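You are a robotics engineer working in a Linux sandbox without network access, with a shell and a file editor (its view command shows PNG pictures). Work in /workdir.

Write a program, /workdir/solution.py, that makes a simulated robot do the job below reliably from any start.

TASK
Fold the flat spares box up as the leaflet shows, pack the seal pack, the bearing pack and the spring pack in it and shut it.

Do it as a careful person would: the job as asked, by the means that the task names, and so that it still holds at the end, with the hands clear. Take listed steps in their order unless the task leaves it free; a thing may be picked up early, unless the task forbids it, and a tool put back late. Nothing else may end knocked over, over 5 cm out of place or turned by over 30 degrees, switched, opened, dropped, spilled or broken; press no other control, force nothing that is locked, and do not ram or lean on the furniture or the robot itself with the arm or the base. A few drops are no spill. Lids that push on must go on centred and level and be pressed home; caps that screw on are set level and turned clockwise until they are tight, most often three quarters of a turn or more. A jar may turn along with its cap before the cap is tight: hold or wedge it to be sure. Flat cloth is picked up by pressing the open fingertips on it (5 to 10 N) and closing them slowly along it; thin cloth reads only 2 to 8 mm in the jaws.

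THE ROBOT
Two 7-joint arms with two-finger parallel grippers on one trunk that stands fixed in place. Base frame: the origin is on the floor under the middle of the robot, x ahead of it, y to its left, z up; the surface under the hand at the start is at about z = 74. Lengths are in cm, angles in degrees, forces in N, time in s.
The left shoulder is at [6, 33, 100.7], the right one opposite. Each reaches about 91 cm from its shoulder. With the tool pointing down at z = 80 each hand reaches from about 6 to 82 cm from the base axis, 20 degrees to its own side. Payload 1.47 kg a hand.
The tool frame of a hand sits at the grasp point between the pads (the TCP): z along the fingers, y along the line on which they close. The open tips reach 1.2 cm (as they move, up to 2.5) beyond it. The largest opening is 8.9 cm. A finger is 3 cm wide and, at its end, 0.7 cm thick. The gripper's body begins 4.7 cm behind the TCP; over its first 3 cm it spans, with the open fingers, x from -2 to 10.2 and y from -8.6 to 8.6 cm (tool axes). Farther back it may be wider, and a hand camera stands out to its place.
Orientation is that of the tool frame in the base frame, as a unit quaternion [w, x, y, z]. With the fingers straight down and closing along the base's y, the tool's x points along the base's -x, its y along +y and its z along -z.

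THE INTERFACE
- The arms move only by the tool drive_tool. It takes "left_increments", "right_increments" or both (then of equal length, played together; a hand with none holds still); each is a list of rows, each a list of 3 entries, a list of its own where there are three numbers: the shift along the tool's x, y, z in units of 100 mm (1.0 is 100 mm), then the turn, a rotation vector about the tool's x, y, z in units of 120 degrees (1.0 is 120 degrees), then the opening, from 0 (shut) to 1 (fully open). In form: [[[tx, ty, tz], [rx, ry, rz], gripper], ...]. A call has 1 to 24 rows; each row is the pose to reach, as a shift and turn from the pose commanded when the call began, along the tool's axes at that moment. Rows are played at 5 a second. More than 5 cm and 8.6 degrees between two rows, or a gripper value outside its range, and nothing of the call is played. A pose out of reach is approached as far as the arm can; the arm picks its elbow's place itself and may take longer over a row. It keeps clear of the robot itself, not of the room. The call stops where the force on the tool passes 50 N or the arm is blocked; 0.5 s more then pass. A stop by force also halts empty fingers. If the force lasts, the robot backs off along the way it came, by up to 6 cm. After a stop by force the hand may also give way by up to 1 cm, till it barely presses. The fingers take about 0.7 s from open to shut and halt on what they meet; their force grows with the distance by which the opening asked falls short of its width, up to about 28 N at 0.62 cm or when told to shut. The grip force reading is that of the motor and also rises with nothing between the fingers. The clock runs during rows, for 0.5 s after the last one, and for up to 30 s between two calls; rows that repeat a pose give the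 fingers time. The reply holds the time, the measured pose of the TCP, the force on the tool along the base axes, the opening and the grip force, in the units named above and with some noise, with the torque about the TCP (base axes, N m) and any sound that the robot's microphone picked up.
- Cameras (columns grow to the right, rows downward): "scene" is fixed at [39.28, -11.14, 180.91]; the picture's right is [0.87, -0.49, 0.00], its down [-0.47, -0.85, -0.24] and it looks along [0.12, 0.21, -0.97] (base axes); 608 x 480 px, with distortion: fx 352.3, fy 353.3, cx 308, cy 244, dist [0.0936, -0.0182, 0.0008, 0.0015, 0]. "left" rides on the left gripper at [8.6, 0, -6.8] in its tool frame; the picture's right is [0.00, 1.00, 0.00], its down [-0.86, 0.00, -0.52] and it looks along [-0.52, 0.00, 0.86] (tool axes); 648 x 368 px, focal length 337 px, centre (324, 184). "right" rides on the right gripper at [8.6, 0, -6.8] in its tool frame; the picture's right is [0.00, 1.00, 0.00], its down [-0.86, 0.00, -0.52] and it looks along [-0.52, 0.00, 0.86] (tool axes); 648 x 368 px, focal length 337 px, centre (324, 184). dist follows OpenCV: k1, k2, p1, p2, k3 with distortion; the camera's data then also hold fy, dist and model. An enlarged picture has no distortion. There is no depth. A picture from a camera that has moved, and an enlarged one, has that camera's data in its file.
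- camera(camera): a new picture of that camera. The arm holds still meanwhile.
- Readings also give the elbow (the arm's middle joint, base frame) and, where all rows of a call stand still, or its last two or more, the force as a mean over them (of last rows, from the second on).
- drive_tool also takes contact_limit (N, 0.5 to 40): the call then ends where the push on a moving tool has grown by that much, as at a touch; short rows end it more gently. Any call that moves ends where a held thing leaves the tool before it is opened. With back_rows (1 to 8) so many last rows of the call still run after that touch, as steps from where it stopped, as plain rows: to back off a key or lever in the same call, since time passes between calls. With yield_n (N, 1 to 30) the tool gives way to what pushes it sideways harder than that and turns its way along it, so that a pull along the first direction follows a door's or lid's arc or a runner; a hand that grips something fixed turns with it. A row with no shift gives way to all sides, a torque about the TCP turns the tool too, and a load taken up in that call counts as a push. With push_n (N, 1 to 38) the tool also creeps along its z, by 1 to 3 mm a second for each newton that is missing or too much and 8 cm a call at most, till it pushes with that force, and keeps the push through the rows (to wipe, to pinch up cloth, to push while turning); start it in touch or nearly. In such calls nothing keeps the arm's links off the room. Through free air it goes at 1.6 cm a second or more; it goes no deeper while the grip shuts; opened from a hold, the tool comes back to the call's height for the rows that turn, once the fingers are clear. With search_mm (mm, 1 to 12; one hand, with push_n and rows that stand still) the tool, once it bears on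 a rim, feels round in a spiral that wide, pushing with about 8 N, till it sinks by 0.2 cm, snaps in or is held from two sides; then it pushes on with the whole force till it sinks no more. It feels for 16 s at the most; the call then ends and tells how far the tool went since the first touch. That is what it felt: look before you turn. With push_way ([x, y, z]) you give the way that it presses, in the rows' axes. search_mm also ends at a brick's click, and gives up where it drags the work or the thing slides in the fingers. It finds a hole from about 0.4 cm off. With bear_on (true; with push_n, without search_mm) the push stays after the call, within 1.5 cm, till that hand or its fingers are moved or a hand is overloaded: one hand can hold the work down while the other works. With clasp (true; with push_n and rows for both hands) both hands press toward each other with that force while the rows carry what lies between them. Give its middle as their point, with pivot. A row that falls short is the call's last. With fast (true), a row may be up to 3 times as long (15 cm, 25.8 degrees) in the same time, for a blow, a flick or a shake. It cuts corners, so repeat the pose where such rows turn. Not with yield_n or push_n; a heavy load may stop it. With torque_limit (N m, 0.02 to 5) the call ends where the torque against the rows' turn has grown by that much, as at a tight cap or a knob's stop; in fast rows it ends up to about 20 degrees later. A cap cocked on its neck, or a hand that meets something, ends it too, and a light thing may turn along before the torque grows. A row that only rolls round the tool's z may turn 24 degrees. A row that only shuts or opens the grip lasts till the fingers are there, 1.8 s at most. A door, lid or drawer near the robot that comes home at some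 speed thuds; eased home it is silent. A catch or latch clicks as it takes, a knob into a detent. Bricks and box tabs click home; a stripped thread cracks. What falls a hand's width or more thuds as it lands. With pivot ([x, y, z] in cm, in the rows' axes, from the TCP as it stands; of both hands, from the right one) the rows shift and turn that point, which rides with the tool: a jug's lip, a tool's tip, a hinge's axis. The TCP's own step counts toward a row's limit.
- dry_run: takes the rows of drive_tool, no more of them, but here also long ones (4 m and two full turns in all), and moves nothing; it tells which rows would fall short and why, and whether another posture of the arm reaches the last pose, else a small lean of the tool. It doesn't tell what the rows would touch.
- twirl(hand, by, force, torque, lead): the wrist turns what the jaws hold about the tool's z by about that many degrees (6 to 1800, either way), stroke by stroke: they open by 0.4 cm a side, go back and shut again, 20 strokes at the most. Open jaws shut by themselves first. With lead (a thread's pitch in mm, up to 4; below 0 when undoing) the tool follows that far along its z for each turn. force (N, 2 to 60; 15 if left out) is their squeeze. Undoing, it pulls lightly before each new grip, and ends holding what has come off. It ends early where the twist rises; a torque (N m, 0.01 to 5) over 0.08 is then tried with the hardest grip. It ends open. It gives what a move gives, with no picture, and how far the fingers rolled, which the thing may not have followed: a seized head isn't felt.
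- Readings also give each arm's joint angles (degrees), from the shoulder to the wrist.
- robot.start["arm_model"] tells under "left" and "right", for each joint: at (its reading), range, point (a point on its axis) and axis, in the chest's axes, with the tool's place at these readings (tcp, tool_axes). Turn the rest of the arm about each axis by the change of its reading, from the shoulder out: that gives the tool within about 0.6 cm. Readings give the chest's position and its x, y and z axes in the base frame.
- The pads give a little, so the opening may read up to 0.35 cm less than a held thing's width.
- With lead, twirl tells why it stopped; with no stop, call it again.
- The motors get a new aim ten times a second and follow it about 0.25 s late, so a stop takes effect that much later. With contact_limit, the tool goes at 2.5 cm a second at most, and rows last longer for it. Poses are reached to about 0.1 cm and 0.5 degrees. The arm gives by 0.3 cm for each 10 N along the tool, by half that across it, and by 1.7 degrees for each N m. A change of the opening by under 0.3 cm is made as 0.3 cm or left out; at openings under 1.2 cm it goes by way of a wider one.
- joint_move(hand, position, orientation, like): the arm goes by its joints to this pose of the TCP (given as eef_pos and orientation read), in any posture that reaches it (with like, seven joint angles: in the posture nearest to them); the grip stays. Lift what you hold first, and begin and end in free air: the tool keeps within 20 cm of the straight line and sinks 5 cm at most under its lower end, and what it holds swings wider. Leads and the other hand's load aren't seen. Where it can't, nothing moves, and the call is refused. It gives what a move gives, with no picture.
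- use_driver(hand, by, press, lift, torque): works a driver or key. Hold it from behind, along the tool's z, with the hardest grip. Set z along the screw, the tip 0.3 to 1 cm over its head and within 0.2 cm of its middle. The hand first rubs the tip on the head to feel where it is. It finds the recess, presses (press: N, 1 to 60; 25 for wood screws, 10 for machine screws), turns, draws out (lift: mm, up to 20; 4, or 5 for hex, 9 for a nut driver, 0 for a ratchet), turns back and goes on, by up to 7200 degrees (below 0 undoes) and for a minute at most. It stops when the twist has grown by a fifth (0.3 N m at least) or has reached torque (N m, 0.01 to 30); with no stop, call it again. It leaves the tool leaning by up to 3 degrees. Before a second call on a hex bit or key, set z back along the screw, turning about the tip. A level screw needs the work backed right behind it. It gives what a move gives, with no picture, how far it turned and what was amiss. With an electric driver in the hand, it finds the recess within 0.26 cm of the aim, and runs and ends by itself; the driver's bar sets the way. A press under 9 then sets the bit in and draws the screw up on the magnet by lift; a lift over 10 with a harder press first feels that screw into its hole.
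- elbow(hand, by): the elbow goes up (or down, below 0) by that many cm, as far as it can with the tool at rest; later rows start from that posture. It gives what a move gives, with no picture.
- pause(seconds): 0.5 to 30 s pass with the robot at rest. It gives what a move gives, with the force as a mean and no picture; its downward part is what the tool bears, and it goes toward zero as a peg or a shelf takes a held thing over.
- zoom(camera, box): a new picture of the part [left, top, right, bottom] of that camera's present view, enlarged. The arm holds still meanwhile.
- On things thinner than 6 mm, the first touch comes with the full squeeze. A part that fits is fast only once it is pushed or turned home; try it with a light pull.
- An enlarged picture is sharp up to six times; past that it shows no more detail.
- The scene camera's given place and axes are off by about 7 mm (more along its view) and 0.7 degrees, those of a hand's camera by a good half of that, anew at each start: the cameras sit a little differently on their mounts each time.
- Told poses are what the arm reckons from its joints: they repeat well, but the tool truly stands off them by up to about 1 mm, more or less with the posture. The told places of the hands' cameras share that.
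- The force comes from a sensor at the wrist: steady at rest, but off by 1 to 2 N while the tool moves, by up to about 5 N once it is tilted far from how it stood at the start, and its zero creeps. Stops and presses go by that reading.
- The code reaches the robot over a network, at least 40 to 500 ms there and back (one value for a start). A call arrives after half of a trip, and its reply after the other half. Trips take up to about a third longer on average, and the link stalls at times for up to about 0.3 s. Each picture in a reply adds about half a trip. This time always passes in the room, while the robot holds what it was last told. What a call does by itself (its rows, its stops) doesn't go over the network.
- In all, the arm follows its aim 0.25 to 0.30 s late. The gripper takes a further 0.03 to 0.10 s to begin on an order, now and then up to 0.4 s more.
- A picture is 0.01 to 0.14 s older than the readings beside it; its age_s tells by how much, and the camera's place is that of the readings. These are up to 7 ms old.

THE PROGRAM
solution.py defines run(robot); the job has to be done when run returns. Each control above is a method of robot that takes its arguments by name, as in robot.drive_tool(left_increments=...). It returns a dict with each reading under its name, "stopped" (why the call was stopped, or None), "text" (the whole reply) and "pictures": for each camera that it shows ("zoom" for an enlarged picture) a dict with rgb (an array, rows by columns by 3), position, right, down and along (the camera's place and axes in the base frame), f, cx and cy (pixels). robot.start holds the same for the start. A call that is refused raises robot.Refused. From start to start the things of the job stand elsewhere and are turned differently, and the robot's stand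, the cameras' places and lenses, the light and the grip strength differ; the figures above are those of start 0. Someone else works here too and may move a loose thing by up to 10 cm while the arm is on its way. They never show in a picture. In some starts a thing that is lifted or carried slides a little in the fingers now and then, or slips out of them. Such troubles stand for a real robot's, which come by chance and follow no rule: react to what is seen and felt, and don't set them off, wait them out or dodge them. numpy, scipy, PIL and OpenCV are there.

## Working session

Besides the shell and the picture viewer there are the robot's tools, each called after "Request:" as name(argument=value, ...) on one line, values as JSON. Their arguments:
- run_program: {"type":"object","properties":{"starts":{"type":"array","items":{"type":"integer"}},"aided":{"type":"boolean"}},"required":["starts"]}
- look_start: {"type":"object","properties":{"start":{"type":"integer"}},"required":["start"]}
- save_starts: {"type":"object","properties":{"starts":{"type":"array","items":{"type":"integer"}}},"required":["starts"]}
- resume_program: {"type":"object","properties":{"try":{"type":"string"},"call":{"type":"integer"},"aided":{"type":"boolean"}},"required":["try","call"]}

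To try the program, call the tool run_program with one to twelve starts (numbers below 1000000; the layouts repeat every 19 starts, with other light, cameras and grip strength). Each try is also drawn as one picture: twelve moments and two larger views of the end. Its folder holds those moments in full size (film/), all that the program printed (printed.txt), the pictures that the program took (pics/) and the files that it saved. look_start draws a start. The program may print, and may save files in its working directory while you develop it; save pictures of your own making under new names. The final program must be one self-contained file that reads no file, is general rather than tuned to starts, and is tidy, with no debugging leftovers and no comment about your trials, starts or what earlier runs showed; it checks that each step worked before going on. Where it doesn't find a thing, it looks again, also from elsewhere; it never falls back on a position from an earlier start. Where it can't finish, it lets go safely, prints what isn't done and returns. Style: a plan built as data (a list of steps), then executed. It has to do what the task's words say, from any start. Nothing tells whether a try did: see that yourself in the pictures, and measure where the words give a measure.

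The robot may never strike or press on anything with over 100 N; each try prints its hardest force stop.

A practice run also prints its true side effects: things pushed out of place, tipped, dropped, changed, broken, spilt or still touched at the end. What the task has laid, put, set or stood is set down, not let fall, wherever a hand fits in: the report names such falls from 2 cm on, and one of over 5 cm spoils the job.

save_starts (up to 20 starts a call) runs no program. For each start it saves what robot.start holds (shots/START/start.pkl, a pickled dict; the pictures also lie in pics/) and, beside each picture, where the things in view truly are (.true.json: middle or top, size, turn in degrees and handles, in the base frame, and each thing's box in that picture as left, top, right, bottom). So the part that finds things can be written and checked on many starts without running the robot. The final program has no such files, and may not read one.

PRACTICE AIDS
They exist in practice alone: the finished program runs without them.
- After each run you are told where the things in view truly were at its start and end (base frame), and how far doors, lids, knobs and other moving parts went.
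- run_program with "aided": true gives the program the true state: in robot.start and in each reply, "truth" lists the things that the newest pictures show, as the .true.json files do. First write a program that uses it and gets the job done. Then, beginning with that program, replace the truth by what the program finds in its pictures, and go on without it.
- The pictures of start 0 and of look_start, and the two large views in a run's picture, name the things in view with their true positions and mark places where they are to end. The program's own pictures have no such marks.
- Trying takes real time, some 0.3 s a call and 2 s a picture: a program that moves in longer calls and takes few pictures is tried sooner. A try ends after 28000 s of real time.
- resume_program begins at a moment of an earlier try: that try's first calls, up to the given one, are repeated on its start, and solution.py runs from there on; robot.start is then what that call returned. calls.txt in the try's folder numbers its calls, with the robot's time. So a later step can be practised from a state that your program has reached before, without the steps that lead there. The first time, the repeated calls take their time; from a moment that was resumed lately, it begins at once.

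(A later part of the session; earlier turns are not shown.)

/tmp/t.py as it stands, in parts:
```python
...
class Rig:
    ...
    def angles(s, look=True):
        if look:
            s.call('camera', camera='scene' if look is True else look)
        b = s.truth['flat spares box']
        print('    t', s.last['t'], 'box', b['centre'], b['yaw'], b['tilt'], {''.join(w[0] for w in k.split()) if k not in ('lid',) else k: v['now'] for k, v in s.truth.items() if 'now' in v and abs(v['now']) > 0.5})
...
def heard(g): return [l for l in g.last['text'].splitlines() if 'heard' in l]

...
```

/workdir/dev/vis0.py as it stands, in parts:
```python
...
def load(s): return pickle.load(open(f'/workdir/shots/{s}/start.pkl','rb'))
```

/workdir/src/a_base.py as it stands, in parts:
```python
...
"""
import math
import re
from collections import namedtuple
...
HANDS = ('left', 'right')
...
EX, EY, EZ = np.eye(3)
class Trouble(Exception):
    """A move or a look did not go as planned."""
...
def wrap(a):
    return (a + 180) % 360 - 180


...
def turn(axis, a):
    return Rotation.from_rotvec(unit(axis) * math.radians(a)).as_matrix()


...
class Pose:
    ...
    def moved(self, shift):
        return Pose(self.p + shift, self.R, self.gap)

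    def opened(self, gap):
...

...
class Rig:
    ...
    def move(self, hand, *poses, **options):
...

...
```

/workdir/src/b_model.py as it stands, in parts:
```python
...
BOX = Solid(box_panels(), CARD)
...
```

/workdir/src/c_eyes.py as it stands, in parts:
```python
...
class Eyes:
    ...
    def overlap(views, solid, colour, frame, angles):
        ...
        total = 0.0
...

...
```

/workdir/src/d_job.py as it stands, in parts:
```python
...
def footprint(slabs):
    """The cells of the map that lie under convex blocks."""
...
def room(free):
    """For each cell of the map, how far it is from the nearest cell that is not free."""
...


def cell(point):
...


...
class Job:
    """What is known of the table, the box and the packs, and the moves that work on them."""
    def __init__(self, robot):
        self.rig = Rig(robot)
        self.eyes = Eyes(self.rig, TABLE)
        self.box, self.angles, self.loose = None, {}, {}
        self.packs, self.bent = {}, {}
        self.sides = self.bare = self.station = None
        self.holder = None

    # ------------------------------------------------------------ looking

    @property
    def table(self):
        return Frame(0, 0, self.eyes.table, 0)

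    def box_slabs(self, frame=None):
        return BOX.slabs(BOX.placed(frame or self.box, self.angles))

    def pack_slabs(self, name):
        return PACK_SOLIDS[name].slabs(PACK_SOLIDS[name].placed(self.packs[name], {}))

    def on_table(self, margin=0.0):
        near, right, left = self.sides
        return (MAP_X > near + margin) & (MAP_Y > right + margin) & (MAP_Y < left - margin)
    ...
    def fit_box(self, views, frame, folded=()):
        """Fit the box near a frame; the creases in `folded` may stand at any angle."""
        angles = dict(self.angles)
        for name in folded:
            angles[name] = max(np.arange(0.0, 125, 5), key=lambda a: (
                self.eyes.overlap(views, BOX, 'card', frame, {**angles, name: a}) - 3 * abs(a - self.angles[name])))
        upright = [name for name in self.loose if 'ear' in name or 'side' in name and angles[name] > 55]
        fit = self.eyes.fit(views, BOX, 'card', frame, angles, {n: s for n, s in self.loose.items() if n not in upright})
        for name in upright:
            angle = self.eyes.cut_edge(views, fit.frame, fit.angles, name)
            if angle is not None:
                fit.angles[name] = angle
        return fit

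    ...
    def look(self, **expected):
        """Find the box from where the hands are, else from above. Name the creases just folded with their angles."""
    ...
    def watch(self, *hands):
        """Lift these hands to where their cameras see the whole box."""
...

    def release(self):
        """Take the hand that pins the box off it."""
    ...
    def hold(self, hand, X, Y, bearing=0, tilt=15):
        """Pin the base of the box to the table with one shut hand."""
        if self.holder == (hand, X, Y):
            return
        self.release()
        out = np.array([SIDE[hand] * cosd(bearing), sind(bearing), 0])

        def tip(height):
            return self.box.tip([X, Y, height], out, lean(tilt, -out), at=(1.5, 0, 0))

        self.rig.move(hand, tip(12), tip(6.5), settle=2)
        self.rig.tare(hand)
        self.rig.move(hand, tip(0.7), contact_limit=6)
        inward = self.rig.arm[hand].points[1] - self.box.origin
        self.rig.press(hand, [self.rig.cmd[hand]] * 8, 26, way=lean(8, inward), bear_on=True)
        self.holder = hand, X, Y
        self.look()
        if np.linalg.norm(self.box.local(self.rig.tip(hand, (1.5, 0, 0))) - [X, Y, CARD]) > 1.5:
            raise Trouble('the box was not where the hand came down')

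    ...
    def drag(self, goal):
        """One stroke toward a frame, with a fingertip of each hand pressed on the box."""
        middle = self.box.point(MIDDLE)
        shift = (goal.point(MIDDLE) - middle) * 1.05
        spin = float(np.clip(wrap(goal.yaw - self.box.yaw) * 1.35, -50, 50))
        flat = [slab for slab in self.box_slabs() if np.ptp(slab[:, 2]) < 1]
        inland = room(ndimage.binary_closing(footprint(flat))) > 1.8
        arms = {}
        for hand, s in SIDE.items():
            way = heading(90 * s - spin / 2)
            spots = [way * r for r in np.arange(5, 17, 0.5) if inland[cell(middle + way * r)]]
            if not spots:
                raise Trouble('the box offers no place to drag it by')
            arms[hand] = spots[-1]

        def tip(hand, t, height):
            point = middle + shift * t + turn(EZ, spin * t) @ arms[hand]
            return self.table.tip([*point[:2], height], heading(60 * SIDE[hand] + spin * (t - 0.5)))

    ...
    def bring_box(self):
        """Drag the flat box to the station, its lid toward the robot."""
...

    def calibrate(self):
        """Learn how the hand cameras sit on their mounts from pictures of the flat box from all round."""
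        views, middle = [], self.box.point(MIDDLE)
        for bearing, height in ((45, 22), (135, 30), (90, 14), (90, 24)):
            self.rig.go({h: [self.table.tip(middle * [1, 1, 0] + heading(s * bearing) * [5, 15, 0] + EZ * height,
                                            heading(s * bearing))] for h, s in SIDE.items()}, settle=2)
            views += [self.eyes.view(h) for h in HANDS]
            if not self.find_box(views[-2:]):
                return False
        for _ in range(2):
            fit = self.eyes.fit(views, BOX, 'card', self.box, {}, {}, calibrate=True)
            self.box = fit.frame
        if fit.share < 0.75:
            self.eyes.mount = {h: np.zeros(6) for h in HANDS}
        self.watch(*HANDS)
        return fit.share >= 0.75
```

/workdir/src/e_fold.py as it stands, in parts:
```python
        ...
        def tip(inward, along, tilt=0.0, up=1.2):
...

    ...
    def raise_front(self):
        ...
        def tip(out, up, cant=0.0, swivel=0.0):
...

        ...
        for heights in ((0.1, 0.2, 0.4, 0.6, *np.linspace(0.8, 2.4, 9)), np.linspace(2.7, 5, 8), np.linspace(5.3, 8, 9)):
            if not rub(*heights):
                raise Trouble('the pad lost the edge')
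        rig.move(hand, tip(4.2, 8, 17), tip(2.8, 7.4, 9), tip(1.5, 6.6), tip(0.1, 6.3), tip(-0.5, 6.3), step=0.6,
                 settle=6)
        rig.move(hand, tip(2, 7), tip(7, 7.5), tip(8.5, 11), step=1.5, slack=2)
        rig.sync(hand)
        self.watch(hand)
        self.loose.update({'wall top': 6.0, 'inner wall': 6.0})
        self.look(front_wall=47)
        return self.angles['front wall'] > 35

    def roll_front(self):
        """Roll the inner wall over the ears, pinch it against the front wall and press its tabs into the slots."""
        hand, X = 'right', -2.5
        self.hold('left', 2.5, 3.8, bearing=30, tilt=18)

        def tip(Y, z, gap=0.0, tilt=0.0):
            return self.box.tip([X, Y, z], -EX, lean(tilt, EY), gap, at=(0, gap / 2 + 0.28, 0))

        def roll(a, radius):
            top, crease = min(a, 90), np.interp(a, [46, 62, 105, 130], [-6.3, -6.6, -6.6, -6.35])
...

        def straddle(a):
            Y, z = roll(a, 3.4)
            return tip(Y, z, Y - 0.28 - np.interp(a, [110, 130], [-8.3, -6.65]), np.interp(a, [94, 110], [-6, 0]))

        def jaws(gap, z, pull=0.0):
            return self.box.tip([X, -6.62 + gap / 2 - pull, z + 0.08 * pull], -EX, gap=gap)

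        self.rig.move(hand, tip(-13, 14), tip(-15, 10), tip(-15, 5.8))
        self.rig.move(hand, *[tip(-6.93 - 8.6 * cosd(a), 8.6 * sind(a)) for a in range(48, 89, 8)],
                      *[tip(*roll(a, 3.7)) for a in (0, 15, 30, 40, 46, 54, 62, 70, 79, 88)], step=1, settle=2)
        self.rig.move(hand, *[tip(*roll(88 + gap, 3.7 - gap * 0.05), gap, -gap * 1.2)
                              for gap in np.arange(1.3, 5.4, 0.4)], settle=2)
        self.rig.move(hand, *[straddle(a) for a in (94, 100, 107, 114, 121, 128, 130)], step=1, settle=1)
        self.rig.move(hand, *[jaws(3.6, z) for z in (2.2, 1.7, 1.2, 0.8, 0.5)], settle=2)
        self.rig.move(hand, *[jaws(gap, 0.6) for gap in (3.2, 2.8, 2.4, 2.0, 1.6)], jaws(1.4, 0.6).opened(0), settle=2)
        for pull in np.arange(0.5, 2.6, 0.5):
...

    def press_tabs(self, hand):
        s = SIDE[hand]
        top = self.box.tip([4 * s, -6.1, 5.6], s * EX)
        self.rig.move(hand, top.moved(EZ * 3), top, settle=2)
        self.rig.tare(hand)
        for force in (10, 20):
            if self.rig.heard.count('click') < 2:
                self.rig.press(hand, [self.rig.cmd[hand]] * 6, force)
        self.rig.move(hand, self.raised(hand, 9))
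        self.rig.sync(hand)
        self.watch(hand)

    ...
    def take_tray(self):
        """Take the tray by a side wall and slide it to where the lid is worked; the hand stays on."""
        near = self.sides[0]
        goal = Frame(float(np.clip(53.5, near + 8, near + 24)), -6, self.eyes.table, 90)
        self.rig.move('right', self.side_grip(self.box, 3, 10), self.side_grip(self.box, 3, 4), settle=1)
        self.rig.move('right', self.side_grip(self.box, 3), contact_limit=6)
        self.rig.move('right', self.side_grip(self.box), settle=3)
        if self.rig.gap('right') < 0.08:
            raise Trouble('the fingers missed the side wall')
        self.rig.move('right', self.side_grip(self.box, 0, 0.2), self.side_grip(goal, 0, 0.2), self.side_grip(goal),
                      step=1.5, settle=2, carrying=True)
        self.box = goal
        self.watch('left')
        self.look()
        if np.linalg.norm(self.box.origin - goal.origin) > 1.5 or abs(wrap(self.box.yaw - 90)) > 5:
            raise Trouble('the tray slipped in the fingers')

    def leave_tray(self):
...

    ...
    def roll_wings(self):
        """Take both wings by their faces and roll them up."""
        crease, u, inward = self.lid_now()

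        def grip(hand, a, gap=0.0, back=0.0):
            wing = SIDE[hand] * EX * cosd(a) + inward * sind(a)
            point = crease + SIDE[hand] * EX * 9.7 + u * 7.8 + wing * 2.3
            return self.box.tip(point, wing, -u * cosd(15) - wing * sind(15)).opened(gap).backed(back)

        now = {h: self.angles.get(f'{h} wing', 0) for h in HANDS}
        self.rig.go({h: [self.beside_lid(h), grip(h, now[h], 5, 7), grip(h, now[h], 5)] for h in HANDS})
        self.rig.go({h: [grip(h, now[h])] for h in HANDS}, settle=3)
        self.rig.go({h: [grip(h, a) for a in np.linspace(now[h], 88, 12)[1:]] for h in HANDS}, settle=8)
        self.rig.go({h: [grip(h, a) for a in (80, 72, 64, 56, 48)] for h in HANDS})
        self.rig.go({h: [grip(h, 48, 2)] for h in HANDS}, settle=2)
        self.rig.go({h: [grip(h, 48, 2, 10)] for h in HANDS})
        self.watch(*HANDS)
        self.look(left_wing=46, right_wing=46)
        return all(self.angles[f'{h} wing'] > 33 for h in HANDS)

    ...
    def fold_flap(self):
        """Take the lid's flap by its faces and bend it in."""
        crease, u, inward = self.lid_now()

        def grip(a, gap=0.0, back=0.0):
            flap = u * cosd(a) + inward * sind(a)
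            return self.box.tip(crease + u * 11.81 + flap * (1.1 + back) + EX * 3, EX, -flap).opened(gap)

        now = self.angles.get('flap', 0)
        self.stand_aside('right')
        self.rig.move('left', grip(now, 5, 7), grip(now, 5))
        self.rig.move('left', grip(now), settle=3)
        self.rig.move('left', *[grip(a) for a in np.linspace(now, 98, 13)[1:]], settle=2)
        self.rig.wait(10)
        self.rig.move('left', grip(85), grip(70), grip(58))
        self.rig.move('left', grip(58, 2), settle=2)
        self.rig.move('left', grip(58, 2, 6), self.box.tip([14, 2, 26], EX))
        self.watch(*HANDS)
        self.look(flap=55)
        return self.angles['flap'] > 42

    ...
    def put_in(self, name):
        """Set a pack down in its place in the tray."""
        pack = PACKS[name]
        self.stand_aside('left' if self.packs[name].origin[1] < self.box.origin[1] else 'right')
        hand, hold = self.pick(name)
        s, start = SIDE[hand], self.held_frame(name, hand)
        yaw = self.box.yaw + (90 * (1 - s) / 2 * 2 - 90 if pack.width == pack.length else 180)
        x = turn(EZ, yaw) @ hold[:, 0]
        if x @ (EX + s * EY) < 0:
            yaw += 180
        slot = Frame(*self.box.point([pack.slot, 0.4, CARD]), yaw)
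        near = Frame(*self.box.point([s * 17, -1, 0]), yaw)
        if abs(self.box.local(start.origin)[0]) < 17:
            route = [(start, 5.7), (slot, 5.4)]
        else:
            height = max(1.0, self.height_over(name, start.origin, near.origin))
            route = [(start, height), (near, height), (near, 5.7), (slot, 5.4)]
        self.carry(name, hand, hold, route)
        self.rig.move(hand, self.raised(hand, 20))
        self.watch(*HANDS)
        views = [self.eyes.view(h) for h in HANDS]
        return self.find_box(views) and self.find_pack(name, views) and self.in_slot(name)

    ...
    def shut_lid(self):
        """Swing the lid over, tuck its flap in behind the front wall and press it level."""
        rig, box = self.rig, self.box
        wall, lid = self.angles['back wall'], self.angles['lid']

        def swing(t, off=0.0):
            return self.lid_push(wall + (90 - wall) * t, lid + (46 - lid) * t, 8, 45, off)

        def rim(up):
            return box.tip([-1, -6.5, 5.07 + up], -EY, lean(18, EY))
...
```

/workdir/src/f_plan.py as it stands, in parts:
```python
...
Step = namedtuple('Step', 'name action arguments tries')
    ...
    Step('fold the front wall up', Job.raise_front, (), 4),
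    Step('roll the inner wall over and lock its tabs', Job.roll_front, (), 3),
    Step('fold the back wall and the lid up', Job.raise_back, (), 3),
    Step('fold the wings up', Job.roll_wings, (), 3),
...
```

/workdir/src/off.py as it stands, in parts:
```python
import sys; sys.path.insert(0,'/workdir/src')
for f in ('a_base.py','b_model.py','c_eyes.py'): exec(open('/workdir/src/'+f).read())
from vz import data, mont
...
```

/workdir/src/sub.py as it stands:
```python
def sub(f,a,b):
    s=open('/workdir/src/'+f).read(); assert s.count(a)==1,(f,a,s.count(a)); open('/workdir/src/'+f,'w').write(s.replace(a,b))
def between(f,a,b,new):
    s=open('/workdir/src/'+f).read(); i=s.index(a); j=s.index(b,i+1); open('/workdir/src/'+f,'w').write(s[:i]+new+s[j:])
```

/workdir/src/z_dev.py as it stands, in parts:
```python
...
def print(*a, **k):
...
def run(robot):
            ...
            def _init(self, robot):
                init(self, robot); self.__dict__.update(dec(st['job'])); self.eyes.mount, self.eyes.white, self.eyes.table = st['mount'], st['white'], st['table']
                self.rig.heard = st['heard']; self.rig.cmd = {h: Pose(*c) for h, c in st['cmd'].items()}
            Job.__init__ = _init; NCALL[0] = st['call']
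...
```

```bash
cd /workdir/src; ./lg | cut -c1-140
```

```text
== runs/067_start4
[210] t=393 fold the front wall up
  [217] look 0.91/180 at 53.3 -9.3 90 err 0.02 0.01 0.1 | ls 86(+0) lfe 82(+2) lbe 95(+0) rs 88(+0) rfe 82(+3) rbe 94(+1)
  224 low d 10.23 z 0.19  high d 10.01 z 0.19  edge d 9.95 z 0.22 [ 0.9 -6.9  0.1] [1.0, 0.3, 0.2]
  226 low d 10.19 z 0.79  high d 9.97 z 0.80  edge d 9.93 z 0.80 [ 0.8 -7.  -0. ] [2.8, 2.0, 1.7]
  228 low d 10.06 z 0.95  high d 9.89 z 1.38  edge d 9.87 z 1.35 [ 0.5 -6.   0.2] [4.6, 3.5, 3.1]
  230 low d 9.80 z 1.20  high d 9.84 z 2.07  edge d 9.78 z 1.87 [ 0.4 -6.9  0.7] [6.5, 4.8, 4.1]
  232 low d 9.73 z 1.40  high d 9.94 z 2.27  edge d 9.74 z 2.07 [ 0.3 -7.6  0.8] [7.0, 5.5, 4.8]
  234 low d 9.44 z 2.42  high d 9.67 z 3.29  edge d 9.45 z 3.08 [-0.9 -5.3  0.5] [10.9, 7.8, 6.9]
  236 low d 9.06 z 3.34  high d 9.30 z 4.21  edge d 9.05 z 3.99 [-1.  -5.4  0.4] [14.2, 10.5, 9.3]
  238 low d 8.71 z 3.97  high d 8.95 z 4.83  edge d 8.72 z 4.62 [-1.6 -4.   0.2] [17.1, 11.8, 10.5]
  240 low d 8.03 z 5.13  high d 8.25 z 6.00  edge d 8.03 z 5.77 [-1.5 -3.2  0.7] [25.0, 11.7, 10.5]
  242 low d 7.26 z 6.11  high d 7.48 z 6.96  edge d 7.26 z 6.73 [-1.7 -2.6  0.4] [32.2, 11.7, 10.5]
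  244 low d 6.27 z 7.13  high d 6.49 z 7.99  edge d 6.24 z 7.73 [-1.4 -2.5  0.5] [41.3, 10.9, 9.8]
  [249] look 0.91/174 at 53.4 -9.4 90 err 0.10 0.03 0.3 | fw 46(-2) ls 83(+4) rs 84(-0) rfe 82(+4)
[249] t=439 roll the inner wall over and lock its tabs
  T252  r [ -2.6 -15.4   5.8] g0.0 F[-0. -0.  0.] fw 46 wt 1 iw 1 ls 83 lfe 82 rs 84 rfe 82 box [-0.1 -0. ] -0
  T254  r [ -2.6 -12.1   7.2] g0.0 F[-0. -1.  0.] fw 64 wt 2 iw 1 ls 82 lfe 84 rs 82 rfe 84 box [-0.1 -0. ] -0
  T256  r [ -2.6 -10.    8.2] g0.0 F[-0. -1. -0.] fw 76 wt 3 iw 2 ls 82 lfe 87 rs 82 rfe 87 box [-0.1 -0. ] 0
  T258  r [-2.6 -7.6  8.5] g0.0 F[-1. -1. -0.] fw 89 wt 4 iw 3 ls 82 lfe 89 rs 82 rfe 89 box [-0.1 -0. ] 0
  T260  r [-2.5 -6.   9.3] g0.0 F[-1. -2.  2.] fw 91 wt 8 iw 7 ls 82 lfe 91 rs 82 rfe 91 box [-0.1 -0. ] 0
  T262  r [-2.6 -4.3  8.6] g0.0 F[ 0. -3.  4.] fw 92 wt 22 iw 13 ls 82 lfe 105 rs 82 rfe 106 box [-0.1 -0. ] 0
  T264  r [-2.5 -3.6  7.9] g0.0 F[-0. -1.  5.] fw 92 wt 35 iw 13 ls 81 lfe 105 rs 82 rfe 106 box [-0.1 -0. ] 0
  T266  r [-2.5 -3.1  6.8] g0.0 F[-1. -0.  5.] fw 92 wt 51 iw 13 ls 81 lfe 102 rs 82 rfe 103 box [-0.1 -0. ] 0
  T268  r [-2.5 -2.8  5.6] g0.0 F[-1. -1.  8.] fw 91 wt 63 iw 20 ls 84 lfe 103 rs 84 rfe 103 box [-0.1 -0. ] 0
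  T270  r [-2.5 -3.6  5.4] g1.7 F[-1. -0.  5.] fw 91 wt 67 iw 21 ls 85 lfe 103 rs 85 rfe 103 box [-0.1 -0. ] 0
  T272  r [-2.5 -4.   5.3] g2.5 F[-1. -0.  5.] fw 91 wt 70 iw 19 ls 86 lfe 103 rs 86 rfe 103 box [-0.1 -0. ] 0
  T274  r [-2.5 -4.4  5.3] g3.3 F[-0.  1.  5.] fw 91 wt 72 iw 18 ls 86 lfe 98 rs 86 rfe 98 box [-0.1 -0. ] 0
  T276  r [-2.5 -4.8  5.3] g4.2 F[0. 0. 4.] fw 91 wt 74 iw 17 ls 87 lfe 98 rs 87 rfe 98 box [-0.2 -0. ] 0
  T278  r [-2.5 -5.3  5.4] g4.9 F[-1.  1.  4.] fw 89 wt 77 iw 16 ls 87 lfe 95 rs 87 rfe 95 box [-0.2 -0. ] 0
  T280  r [-2.5 -5.4  5.3] g5.3 F[-1.  1.  4.] fw 89 wt 78 iw 16 ls 87 lfe 95 rs 87 rfe 95 box [-0.2 -0. ] 0
  T282  r [-2.5 -5.5  4.9] g5.3 F[0. 1. 4.] fw 88 wt 83 iw 17 ls 88 lfe 93 rs 88 rfe 93 box [-0.2 -0. ] 0
  T284  r [-2.6 -5.5  3.8] g5.0 F[-1.  0.  4.] fw 89 wt 94 iw 17 ls 90 lfe 92 rs 90 rfe 92 box [-0.2 -0. ] 0
  T286  r [-2.5 -5.1  3.3] g3.8 F[-2.  1.  6.] fw 88 wt 98 iw 24 ls 90 lfe 90 rs 90 rfe 90 box [-0.2 -0. ] 0
  T288  r [-2.5 -5.   3.2] g3.6 F[-2.  1.  6.] fw 88 wt 98 iw 26 ls 90 lfe 90 rs 90 rfe 90 box [-0.2 -0. ] 0
  T290  r [-2.5 -5.   2. ] g3.6 F[-0.  0.  6.] fw 88 wt 98 iw 41 ls 90 lfe 90 rs 90 rfe 90 box [-0.2 -0. ] 0
  T292  r [-2.5 -4.9  1.1] g3.6 F[-0.  0.  5.] fw 88 wt 98 iw 48 ls 90 lfe 90 rs 90 rfe 90 box [-0.2 -0.1] 0
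  T294  r [-2.5 -4.9  0.7] g3.7 F[ 0. -0.  4.] fw 89 wt 97 iw 47 ls 90 lfe 90 rs 90 rfe 90 box [-0.2 -0.1] 0
  T296  r [-2.5 -5.3  0.6] g2.7 F[ 1. -2.  0.] fw 89 wt 98 iw 60 ls 90 lfe 90 rs 90 rfe 90 box [-0.2 -0.1] 0
  T298  r [-2.5 -5.5  0.6] g2.3 F[1. 4. 2.] fw 89 wt 88 iw 75 ls 89 lfe 90 rs 90 rfe 90 box [-0.2 -0.1] 0
  T300  r [-2.5 -6.1  0.7] g1.2 F[2. 2. 2.] fw 90 wt 70 iw 108 ls 89 lfe 90 rs 90 rfe 90 box [-0.2 -0.1] 0
  T302  r [-2.6 -6.2  0.7] g0.9 F[-1.  8.  4.] fw 90 wt 72 iw 109 ls 89 lfe 90 rs 90 rfe 90 box [-0.2 -0.1] 0
  T304  r [-2.6 -6.2  0.7] g0.9 F[0. 3. 3.] fw 90 wt 72 iw 108 ls 89 lfe 90 rs 90 rfe 90 box [-0.2 -0.1] 0
  T306  r [-2.5 -6.3  0.5] g3.0 F[-0.  1.  0.] fw 90 wt 78 iw 102 ls 89 lfe 90 rs 90 rfe 90 box [-0.2 -0.1] 0
  T308  r [-2.5 -6.2  7. ] g3.0 F[-0.  0. -0.] fw 90 wt 78 iw 101 ls 89 lfe 90 rs 90 rfe 90 box [-0.2 -0.1] 0
  T310  r [-4.1 -6.2  5.6] g0.0 F[-0. -0.  0.] fw 90 wt 78 iw 101 ls 89 lfe 90 rs 90 rfe 90 box [-0.2 -0.1] 0
   [311] heard: click, click
  T312  r [-4.1 -6.3  5.1] g0.0 F[-0.  2.  7.] fw 89 wt 81 iw 98 ls 89 lfe 90 rs 90 rfe 90 box [-0.2 -0.1] 0
  T314  r [-4.1 -6.1  8.4] g0.0 F[-0.  0.  0.] fw 90 wt 81 iw 98 ls 89 lfe 90 rs 90 rfe 90 box [-0.2 -0.1] 0
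  [319] look 0.88/357 at 53.2 -9.3 90 err 0.01 0.02 -0.0 | fw 90(+0) wt 81(-0) iw 98(+0) ls 89(+0) lfe 90(+0) rs 90(-1) rfe 90(+0)
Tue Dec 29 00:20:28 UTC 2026
```

```bash
cd /workdir/src
python3 - <<'EOF'
import glob,json
zs=set()
for f in glob.glob('/workdir/shots/*/pics/*scene*.true.json'):
    d=json.load(open(f)); d=d if isinstance(d,list) else d.get('things',d)
    for t in d:
        if t['name']=='flat spares box': zs.add(round((t.get('centre') or t.get('middle'))[2],1))
print(zs,len(glob.glob('/workdir/shots/*')))
EOF
cat > /tmp/e.py <<'EOF'
from sub import *
sub('a_base.py','import math\n','import itertools\nimport math\n')
between('d_job.py','''        angles = dict(self.angles)
        for name in folded:''','''        upright = [''','''        angles = dict(self.angles)
        for name in folded:
            parent = BOX.panels[name].parent
            if parent in folded and 'ear' not in name:
                choices = [{parent: a, name: b} for a, b in itertools.product(range(0, 105, 8), range(0, 105, 12))]
            else:
                choices = [{name: a} for a in range(-20 if 'ear' in name else 0, 125, 5)]
            angles.update(max([{name: angles[name]}] + choices, key=lambda choice: (
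                self.eyes.overlap(views, BOX, 'card', frame, {**angles, **choice})
                - 3 * sum(abs({**angles, **choice}[n] - self.angles[n]) for n in folded))))
''')
between('e_fold.py','''        self.rig.move(hand, tip(-13, 14), tip(-15, 10)''','''    def press_tabs(self, hand):''','''        def swung(a):
            """The fingertip on the inner wall as it is bent now, with the front wall at this angle."""
            _, Y, z = turn(EX, 90 - a) @ (np.r_[0, roll(bent, 3.2)] + EY * 6.43)
            return tip(Y - 6.43, z)

        bent = min(self.angles.get('wall top', 0) + self.angles.get('inner wall', 0), 85)
        wall = min(self.angles['front wall'], 80)
        clear = swung(wall - 16).moved(EZ * 1.2)
        self.rig.move(hand, tip(-12, 14), clear.moved(EZ * 4), clear, slack=2)
        self.rig.move(hand, *[swung(a) for a in np.linspace(wall, 88, 6)],
                      *[tip(*roll(a, 3.7)) for a in (15, 30, 40, 46, 54, 62, 70, 79, 88) if a > bent], step=1, settle=2)
        self.rig.move(hand, *[tip(*roll(88 + gap, 3.7 - gap * 0.05), gap, -gap * 1.2)
                              for gap in np.arange(1.3, 5.4, 0.4)], settle=2)
        self.rig.move(hand, *[straddle(a) for a in (94, 100, 107, 114, 121, 128, 130)], step=1, settle=1)
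        if self.rig.gap(hand) < 4:
            self.rig.move(hand, *[jaws(3.6, z) for z in (2.2, 1.7, 1.2, 0.8, 0.5)], settle=2)
        if self.rig.gap(hand) > 4:
            self.rig.move(hand, self.rig.cmd[hand].opened(6.5), settle=2)
            self.rig.move(hand, self.raised(hand, 12))
            self.watch(hand)
            self.look(front_wall=50, wall_top=55, inner_wall=15)
            return False
        self.rig.move(hand, *[jaws(gap, 0.6) for gap in (3.2, 2.8, 2.4, 2.0, 1.6)], jaws(1.4, 0.6).opened(0), settle=2)
        for pull in (0.5, 1.0, 1.5):
            if self.rig.gap(hand) > 1.1:
                self.rig.move(hand, jaws(1.4, 0.6, pull).opened(0), settle=3)
        self.rig.move(hand, jaws(0.9, 0.6).opened(0), settle=2)
        self.rig.move(hand, jaws(0.9, 0.6).opened(3), settle=2)
        self.rig.move(hand, jaws(0.9, 7).opened(3))
        self.angles.update({f'{h} {part}': 89.5 for h in HANDS for part in ('side', 'front ear')})
        self.loose = {}
        self.watch(hand)
        self.look(front_wall=89.5, wall_top=79, inner_wall=100)
        return self.angles['front wall'] > 80 and self.angles['wall top'] + self.angles['inner wall'] > 150

    def lock_tabs(self):
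        """Press on the top of the front wall till both its tabs have clicked into their slots."""
        self.release()
        for hand in ('right', 'left'):
            if self.rig.heard.count('click') < 2:
                self.press_tabs(hand)
        self.angles.update({'front wall': 89.5, 'wall top': 81, 'inner wall': 98})
        self.loose = {}
        self.look()
        return self.rig.heard.count('click') >= 2

''')
sub('f_plan.py','''    Step('roll the inner wall over and lock its tabs', Job.roll_front, (), 3),
''','''    Step('roll the inner wall over the ears', Job.roll_front, (), 4),
    Step('press its tabs into the slots', Job.lock_tabs, (), 3),
''')
sub('e_fold.py','"""Roll the inner wall over the ears, pinch it against the front wall and press its tabs into the slots."""','"""Roll the inner wall over the ears and pinch it against the front wall."""')
sub('e_fold.py','self.look(front_wall=47)','self.look(front_wall=47, wall_top=2)')
sub('e_fold.py',"self.loose.update({'wall top': 6.0, 'inner wall': 6.0})","self.loose['inner wall'] = 6.0")
sub('e_fold.py',"return self.angles['front wall'] > 35","return self.angles['front wall'] > 25")
# bringing the box back
sub('d_job.py','''        if self.holder == (hand, X, Y):
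            return
''','''        self.bring_back()
        if self.holder == (hand, X, Y):
            return
''')
sub('d_job.py','''        flat = [slab for slab in self.box_slabs() if np.ptp(slab[:, 2]) < 1]
        inland = room(ndimage.binary_closing(footprint(flat))) > 1.8
''','''        flat = footprint([slab for slab in self.box_slabs() if np.ptp(slab[:, 2]) < 1])
        raised = footprint([slab for slab in self.box_slabs() if np.ptp(slab[:, 2]) >= 1])
        inland = (room(ndimage.binary_closing(flat)) > 1.8) & (room(~raised) > 2.8)
''')
sub('d_job.py','''            spots = [way * r for r in np.arange(5, 17, 0.5) if inland[cell(middle + way * r)]]''',
'''            spots = [way * r - self.box.R[:, 1] * back for r in np.arange(5, 17, 0.5) for back in (4, 2, 0)]
            spots = [spot for spot in spots if inland[cell(middle + spot)]]''')
sub('d_job.py','''    def calibrate(self):''','''    def bring_back(self):
        """Bring the box back to its station if it has strayed."""
        shift = self.box.origin - self.station.origin
        if np.linalg.norm(shift) > 3 or shift[0] > 2 or abs(wrap(self.box.yaw - self.station.yaw)) > 8:
            self.release()
            if self.rig.heard.count('click') >= 2:
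                self.take_tray()
                self.leave_tray()
            elif not self.bring_box():
                raise Trouble('the box would not go back to its place')

    def calibrate(self):''')
sub('e_fold.py','''        self.box = goal
        self.watch('left')''','''        self.box = self.station = goal
        self.watch('left')''')
for name in ('Take both wings by their faces and roll them up.','Take the lid\'s flap by its faces and bend it in.','Set a pack down in its place in the tray.','Swing the lid over, tuck its flap in behind the front wall and press it level.'):
    sub('e_fold.py','"""%s"""\n'%name,'"""%s"""\n        self.bring_back()\n'%name)
EOF
./py /tmp/e.py; ./mk; sed -n '/def roll_front/,/def swung/p' e_fold.py
```

```text
{74.1} 19
    def roll_front(self):
        """Roll the inner wall over the ears and pinch it against the front wall."""
        hand, X = 'right', -2.5
        self.hold('left', 2.5, 3.8, bearing=30, tilt=18)

        def tip(Y, z, gap=0.0, tilt=0.0):
            return self.box.tip([X, Y, z], -EX, lean(tilt, EY), gap, at=(0, gap / 2 + 0.28, 0))

        def roll(a, radius):
            top, crease = min(a, 90), np.interp(a, [46, 62, 105, 130], [-6.3, -6.6, -6.6, -6.35])
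            return (crease + 0.64 * sind(top) + radius * sind(a) - 0.44 * cosd(a),
                    4.93 + 0.64 * cosd(top) + radius * cosd(a) + 0.14 * sind(a))

        def straddle(a):
            Y, z = roll(a, 3.4)
            return tip(Y, z, Y - 0.28 - np.interp(a, [110, 130], [-8.3, -6.65]), np.interp(a, [94, 110], [-6, 0]))

        def jaws(gap, z, pull=0.0):
            return self.box.tip([X, -6.62 + gap / 2 - pull, z + 0.08 * pull], -EX, gap=gap)

        def swung(a):
```

```bash
cd /workdir/src; cat > /tmp/e.py <<'EOF'
from sub import *
import re
sub('e_fold.py',"clear = swung(wall - 16).moved(EZ * 1.2)","clear = swung(wall).moved(self.box.R @ [0, -2.6, bent / 50 - 0.4])")
sub('d_job.py',"for r in np.arange(5, 17, 0.5) for back in (4, 2, 0)]","for back in (4, 2, 0) for r in np.arange(5, 17, 0.5)]")
sub('d_job.py',"self.box, self.angles, self.loose = None, {}, {}","self.box, self.angles, self.loose = None, dict.fromkeys(BOX.hinges, 0.0), {}")
sub('d_job.py','''    def box_slabs(self, frame=None):''','''    @property
    def locked(self):
        return self.rig.heard.count('click') >= 2

    def box_slabs(self, frame=None):''')
for f in ('d_job.py','e_fold.py'):
    s=open('/workdir/src/'+f).read()
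    s=s.replace("if self.rig.heard.count('click') >= 2:","if self.locked:").replace("if self.rig.heard.count('click') < 2:","if not self.locked:")
    if f=='e_fold.py': s=s.replace("return self.rig.heard.count('click') >= 2","return self.locked")
    s=re.sub(r"self\.angles\.get\(([^,()]+), 0\)",r"self.angles[\1]",s)
    open('/workdir/src/'+f,'w').write(s)
sub('z_dev.py',"self.rig.heard = st['heard'];","self.angles = {**dict.fromkeys(BOX.hinges, 0.0), **self.angles}; self.rig.heard = st['heard'];")
EOF
./py /tmp/e.py; grep -n "angles.get\|count('click" d_job.py e_fold.py; ./mk; python3 -m pyflakes ../solution.py 2>/dev/null | head
```

```text
d_job.py:53:        return self.rig.heard.count('click') >= 2
```

Request:
run_program(starts=[19,20,21,22,24,26,29,33,34,37], aided=true)

```text
start 19: the program ran to its end; ended at 472 s after 274 calls; force stops 1, the hardest at 54 N; side effects: none; picture: runs/068_start19/film.png
truly, at the start (base frame, cm): flat spares box middle [56.6, 10.1, 74.1], turned -113.0 degrees; seal pack middle [52.6, 38.3, 74.9], turned -52.0 degrees; flat spares box inside top [56.8, 10.0, 74.3], turned -113.0 degrees; bearing pack middle [48.0, -8.1, 74.9], turned -16.0 degrees; spring pack middle [56.1, -22.4, 74.9], turned -174.0 degrees; flat spares box left front ear middle [53.4, 25.2, 74.1], turned to -0.0 degrees (shut 90.0, open 0.0); flat spares box wall top middle [46.0, 14.7, 74.1], turned to -0.0 degrees (shut 90.0, open 0.0); flat spares box inner wall middle [43.5, 15.8, 74.1], turned to -0.0 degrees (shut 90.0, open 0.0); flat spares box front wall middle [48.5, 13.6, 74.1], turned to -0.0 degrees (shut 90.0, open 0.0); flat spares box left side middle [61.6, 21.7, 74.1], turned to 0.0 degrees (shut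 90.0, open 0.0); flat spares box right front ear middle [43.4, 2.2, 74.1], turned to -0.0 degrees (shut 90.0, open 0.0); flat spares box left back ear middle [69.7, 18.2, 74.1], turned to 0.0 degrees (shut 90.0, open 0.0); flat spares box right side middle [51.6, -1.4, 74.1], turned to 0.0 degrees (shut 90.0, open 0.0); flat spares box back wall middle [64.7, 6.6, 74.1], turned to -0.0 degrees (shut 90.0, open 0.0); flat spares box right back ear middle [59.7, -4.9, 74.1], turned to 0.0 degrees (shut 90.0, open 0.0); flat spares box left lid wing middle [77.2, 13.7, 74.1], turned to 0.0 degrees (shut 90.0, open 0.0)
truly, at the end (base frame, cm): flat spares box middle [56.6, 10.1, 74.1], turned -113.0 degrees; seal pack middle [52.6, 38.3, 74.9], turned -52.0 degrees; flat spares box inside top [56.8, 10.0, 74.3], turned -113.0 degrees; bearing pack middle [48.0, -8.1, 74.9], turned -16.0 degrees; spring pack middle [56.1, -22.4, 74.9], turned -174.0 degrees; flat spares box right back ear middle [59.7, -4.9, 74.1], turned to 0.0 degrees (shut 90.0, open 0.0); flat spares box back wall middle [64.7, 6.6, 74.1], turned to -0.0 degrees (shut 90.0, open 0.0); flat spares box front wall middle [48.5, 13.6, 74.1], turned to -0.0 degrees (shut 90.0, open 0.0); flat spares box right lid wing middle [68.1, -7.3, 74.1], turned to 0.0 degrees (shut 90.0, open 0.0); flat spares box lid middle [72.4, 3.3, 74.1], turned to -0.0 degrees (shut 90.0, open 0.0); flat spares box wall top middle [46.0, 14.7, 74.1], turned to -0.0 degrees (shut 90.0, open 0.0); flat spares box left side middle [61.6, 21.7, 74.1], turned to 0.0 degrees (shut 90.0, open 0.0); flat spares box right side middle [51.6, -1.4, 74.1], turned to 0.0 degrees (shut 90.0, open 0.0); flat spares box inner wall middle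 [43.5, 15.8, 74.1], turned to -0.0 degrees (shut 90.0, open 0.0); flat spares box left front ear middle [53.4, 25.2, 74.1], turned to -0.0 degrees (shut 90.0, open 0.0); flat spares box left back ear middle [69.7, 18.2, 74.1], turned to 0.0 degrees (shut 90.0, open 0.0)
truly, parts that move: flat spares box left front ear turns from 90 (shut) to 0 (open) degrees: -0 at the start, -0 to -0 on the way, -0 at the end; flat spares box wall top turns from 90 (shut) to 0 (open) degrees: -0 at the start, -0 to -0 on the way, -0 at the end; flat spares box inner wall turns from 90 (shut) to 0 (open) degrees: -0 at the start, -0 to -0 on the way, -0 at the end; flat spares box front wall turns from 90 (shut) to 0 (open) degrees: -0 at the start, -0 to -0 on the way, -0 at the end; flat spares box left side turns from 90 (shut) to 0 (open) degrees: 0 at the start, 0 to 0 on the way, 0 at the end; flat spares box right front ear turns from 90 (shut) to 0 (open) degrees: -0 at the start, -0 to -0 on the way, -0 at the end; flat spares box left back ear turns from 90 (shut) to 0 (open) degrees: 0 at the start, 0 to 0 on the way, 0 at the end; flat spares box right side turns from 90 (shut) to 0 (open) degrees: 0 at the start, 0 to 0 on the way, 0 at the end

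start 20: the program ran to its end; ended at 1042 s after 497 calls; force stops 1, the hardest at 67 N; side effects: none; picture: runs/068_start20/film.png
truly, at the start (base frame, cm): flat spares box middle [51.3, -21.4, 74.1], turned -93.0 degrees; seal pack middle [48.0, 14.8, 74.9], turned -130.0 degrees; flat spares box inside top [51.5, -21.4, 74.3], turned -93.0 degrees; bearing pack middle [36.3, -6.6, 74.9], turned 71.0 degrees; spring pack middle [65.9, -40.2, 74.9], turned 115.0 degrees; flat spares box right front ear middle [41.7, -33.5, 74.1], turned to -0.0 degrees (shut 90.0, open 0.0); flat spares box left side middle [52.0, -8.8, 74.1], turned to 0.0 degrees (shut 90.0, open 0.0); flat spares box right side middle [50.7, -33.9, 74.1], turned to 0.0 degrees (shut 90.0, open 0.0); flat spares box left back ear middle [60.7, -9.3, 74.1], turned to 0.0 degrees (shut 90.0, open 0.0); flat spares box left front ear middle [43.0, -8.4, 74.1], turned to -0.0 degrees (shut 90.0, open 0.0); flat spares box right back ear middle [59.4, -34.4, 74.1], turned to 0.0 degrees (shut 90.0, open 0.0); flat spares box front wall middle [42.5, -20.9, 74.1], turned to -0.0 degrees (shut 90.0, open 0.0); flat spares box wall top middle [39.8, -20.8, 74.1], turned to -0.0 degrees (shut 90.0, open 0.0); flat spares box inner wall middle [37.1, -20.6, 74.1], turned to -0.0 degrees (shut 90.0, open 0.0); flat spares box left lid wing middle [69.3, -10.9, 74.1], turned to 0.0 degrees (shut 90.0, open 0.0); flat spares box back wall middle [60.1, -21.9, 74.1], turned to -0.0 degrees (shut 90.0, open 0.0)
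truly, at the end (base frame, cm): flat spares box middle [53.4, -6.1, 74.1], turned 90.0 degrees; seal pack middle [53.2, -0.3, 75.2], turned -90.0 degrees; flat spares box inside top [53.2, -6.1, 74.3], turned 90.0 degrees; bearing pack middle [53.0, -5.1, 75.2], turned -179.0 degrees; spring pack middle [53.6, -11.9, 75.2], turned 90.0 degrees; flat spares box lid flap middle [41.9, -6.2, 90.7], turned to 53.7 degrees (shut 90.0, open 0.0); flat spares box left lid wing middle [43.9, -15.7, 84.2], turned to 96.3 degrees (shut 90.0, open 0.0); flat spares box right lid wing middle [43.3, 4.8, 84.0], turned to 45.0 degrees (shut 90.0, open 0.0); flat spares box lid middle [42.2, -6.2, 83.4], turned to 26.3 degrees (shut 90.0, open 0.0); flat spares box left side middle [53.4, -16.3, 76.6], turned to 90.1 degrees (shut 90.0, open 0.0); flat spares box left back ear middle [47.5, -13.6, 76.5], turned to 93.6 degrees (shut 90.0, open 0.0); flat spares box right side middle [53.4, 4.1, 76.6], turned to 89.4 degrees (shut 90.0, open 0.0); flat spares box right back ear middle [47.6, 1.3, 76.6], turned to 95.8 degrees (shut 90.0, open 0.0); flat spares box wall top middle [59.5, -6.1, 79.0], turned to 81.2 degrees (shut 90.0, open 0.0); flat spares box back wall middle [45.4, -6.2, 76.0], turned to 48.3 degrees (shut 90.0, open 0.0); flat spares box inner wall middle [59.1, -6.1, 76.7], turned to 97.9 degrees (shut 90.0, open 0.0)
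truly, parts that move: flat spares box right front ear turns from 90 (shut) to 0 (open) degrees: -0 at the start, -27.9 to 152.2 on the way, 89.6 at the end; flat spares box left side turns from 90 (shut) to 0 (open) degrees: 0 at the start, 0 to 145.6 on the way, 90.1 at the end; flat spares box right side turns from 90 (shut) to 0 (open) degrees: 0 at the start, 0 to 146.6 on the way, 89.4 at the end; flat spares box left back ear turns from 90 (shut) to 0 (open) degrees: 0 at the start, -26.5 to 156.8 on the way, 93.6 at the end; flat spares box left front ear turns from 90 (shut) to 0 (open) degrees: -0 at the start, -26.5 to 148.7 on the way, 89.6 at the end; flat spares box right back ear turns from 90 (shut) to 0 (open) degrees: 0 at the start, -27.9 to 160.9 on the way, 95.8 at the end; flat spares box front wall turns from 90 (shut) to 0 (open) degrees: -0 at the start, -0 to 91.3 on the way, 89.5 at the end; flat spares box wall top turns from 90 (shut) to 0 (open) degrees: -0 at the start, -0 to 97.8 on the way, 81.2 at the end

start 21: the program ran to its end; ended at 946 s after 423 calls; force stops 0; side effects: none; picture: runs/068_start21/film.png
truly, at the start (base frame, cm): flat spares box middle [58.1, 18.1, 74.1], turned 168.0 degrees; seal pack middle [44.3, 39.5, 74.9], turned -139.0 degrees; flat spares box inside top [58.1, 18.0, 74.3], turned 168.0 degrees; bearing pack middle [44.6, -15.8, 74.9], turned -55.0 degrees; spring pack middle [43.3, -27.5, 74.9], turned -7.0 degrees; flat spares box lid flap middle [52.8, -6.3, 74.1], turned to 0.0 degrees (shut 90.0, open 0.0); flat spares box right lid wing middle [43.2, 3.5, 74.1], turned to 0.0 degrees (shut 90.0, open 0.0); flat spares box lid middle [54.5, 1.4, 74.1], turned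 to -0.0 degrees (shut 90.0, open 0.0); flat spares box right side middle [45.8, 20.8, 74.1], turned to 0.0 degrees (shut 90.0, open 0.0); flat spares box left lid wing middle [65.6, -1.3, 74.1], turned to 0.0 degrees (shut 90.0, open 0.0); flat spares box right front ear middle [47.8, 29.6, 74.1], turned to -0.0 degrees (shut 90.0, open 0.0); flat spares box right back ear middle [44.0, 12.2, 74.1], turned to 0.0 degrees (shut 90.0, open 0.0); flat spares box back wall middle [56.2, 9.5, 74.1], turned to -0.0 degrees (shut 90.0, open 0.0); flat spares box front wall middle [60.0, 26.7, 74.1], turned to -0.0 degrees (shut 90.0, open 0.0); flat spares box wall top middle [60.6, 29.4, 74.1], turned to -0.0 degrees (shut 90.0, open 0.0); flat spares box left back ear middle [68.5, 6.9, 74.1], turned to 0.0 degrees (shut 90.0, open 0.0)
truly, at the end (base frame, cm): flat spares box middle [53.6, -6.8, 74.1], turned 90.0 degrees; seal pack middle [53.2, -1.0, 75.2], turned -90.0 degrees; flat spares box inside top [53.4, -6.8, 74.3], turned 90.0 degrees; bearing pack middle [53.2, -5.8, 75.2], turned -180.0 degrees; spring pack middle [53.8, -12.8, 75.2], turned 90.0 degrees; flat spares box left lid wing middle [41.8, -16.4, 83.5], turned to 92.5 degrees (shut 90.0, open 0.0); flat spares box right lid wing middle [41.6, 3.9, 83.4], turned to 56.8 degrees (shut 90.0, open 0.0); flat spares box lid flap middle [38.1, -6.8, 89.2], turned to 54.7 degrees (shut 90.0, open 0.0); flat spares box lid middle [40.4, -6.8, 82.4], turned to 16.1 degrees (shut 90.0, open 0.0); flat spares box left side middle [53.5, -17.0, 76.6], turned to 90.0 degrees (shut 90.0, open 0.0); flat spares box left back ear middle [47.7, -14.2, 76.5], turned to 95.0 degrees (shut 90.0, open 0.0); flat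 spares box right side middle [53.6, 3.3, 76.6], turned to 89.9 degrees (shut 90.0, open 0.0); flat spares box right back ear middle [47.8, 0.7, 76.6], turned to 96.2 degrees (shut 90.0, open 0.0); flat spares box wall top middle [59.7, -6.8, 79.0], turned to 81.2 degrees (shut 90.0, open 0.0); flat spares box back wall middle [45.3, -6.8, 75.8], turned to 41.9 degrees (shut 90.0, open 0.0); flat spares box inner wall middle [59.3, -6.8, 76.7], turned to 97.9 degrees (shut 90.0, open 0.0)
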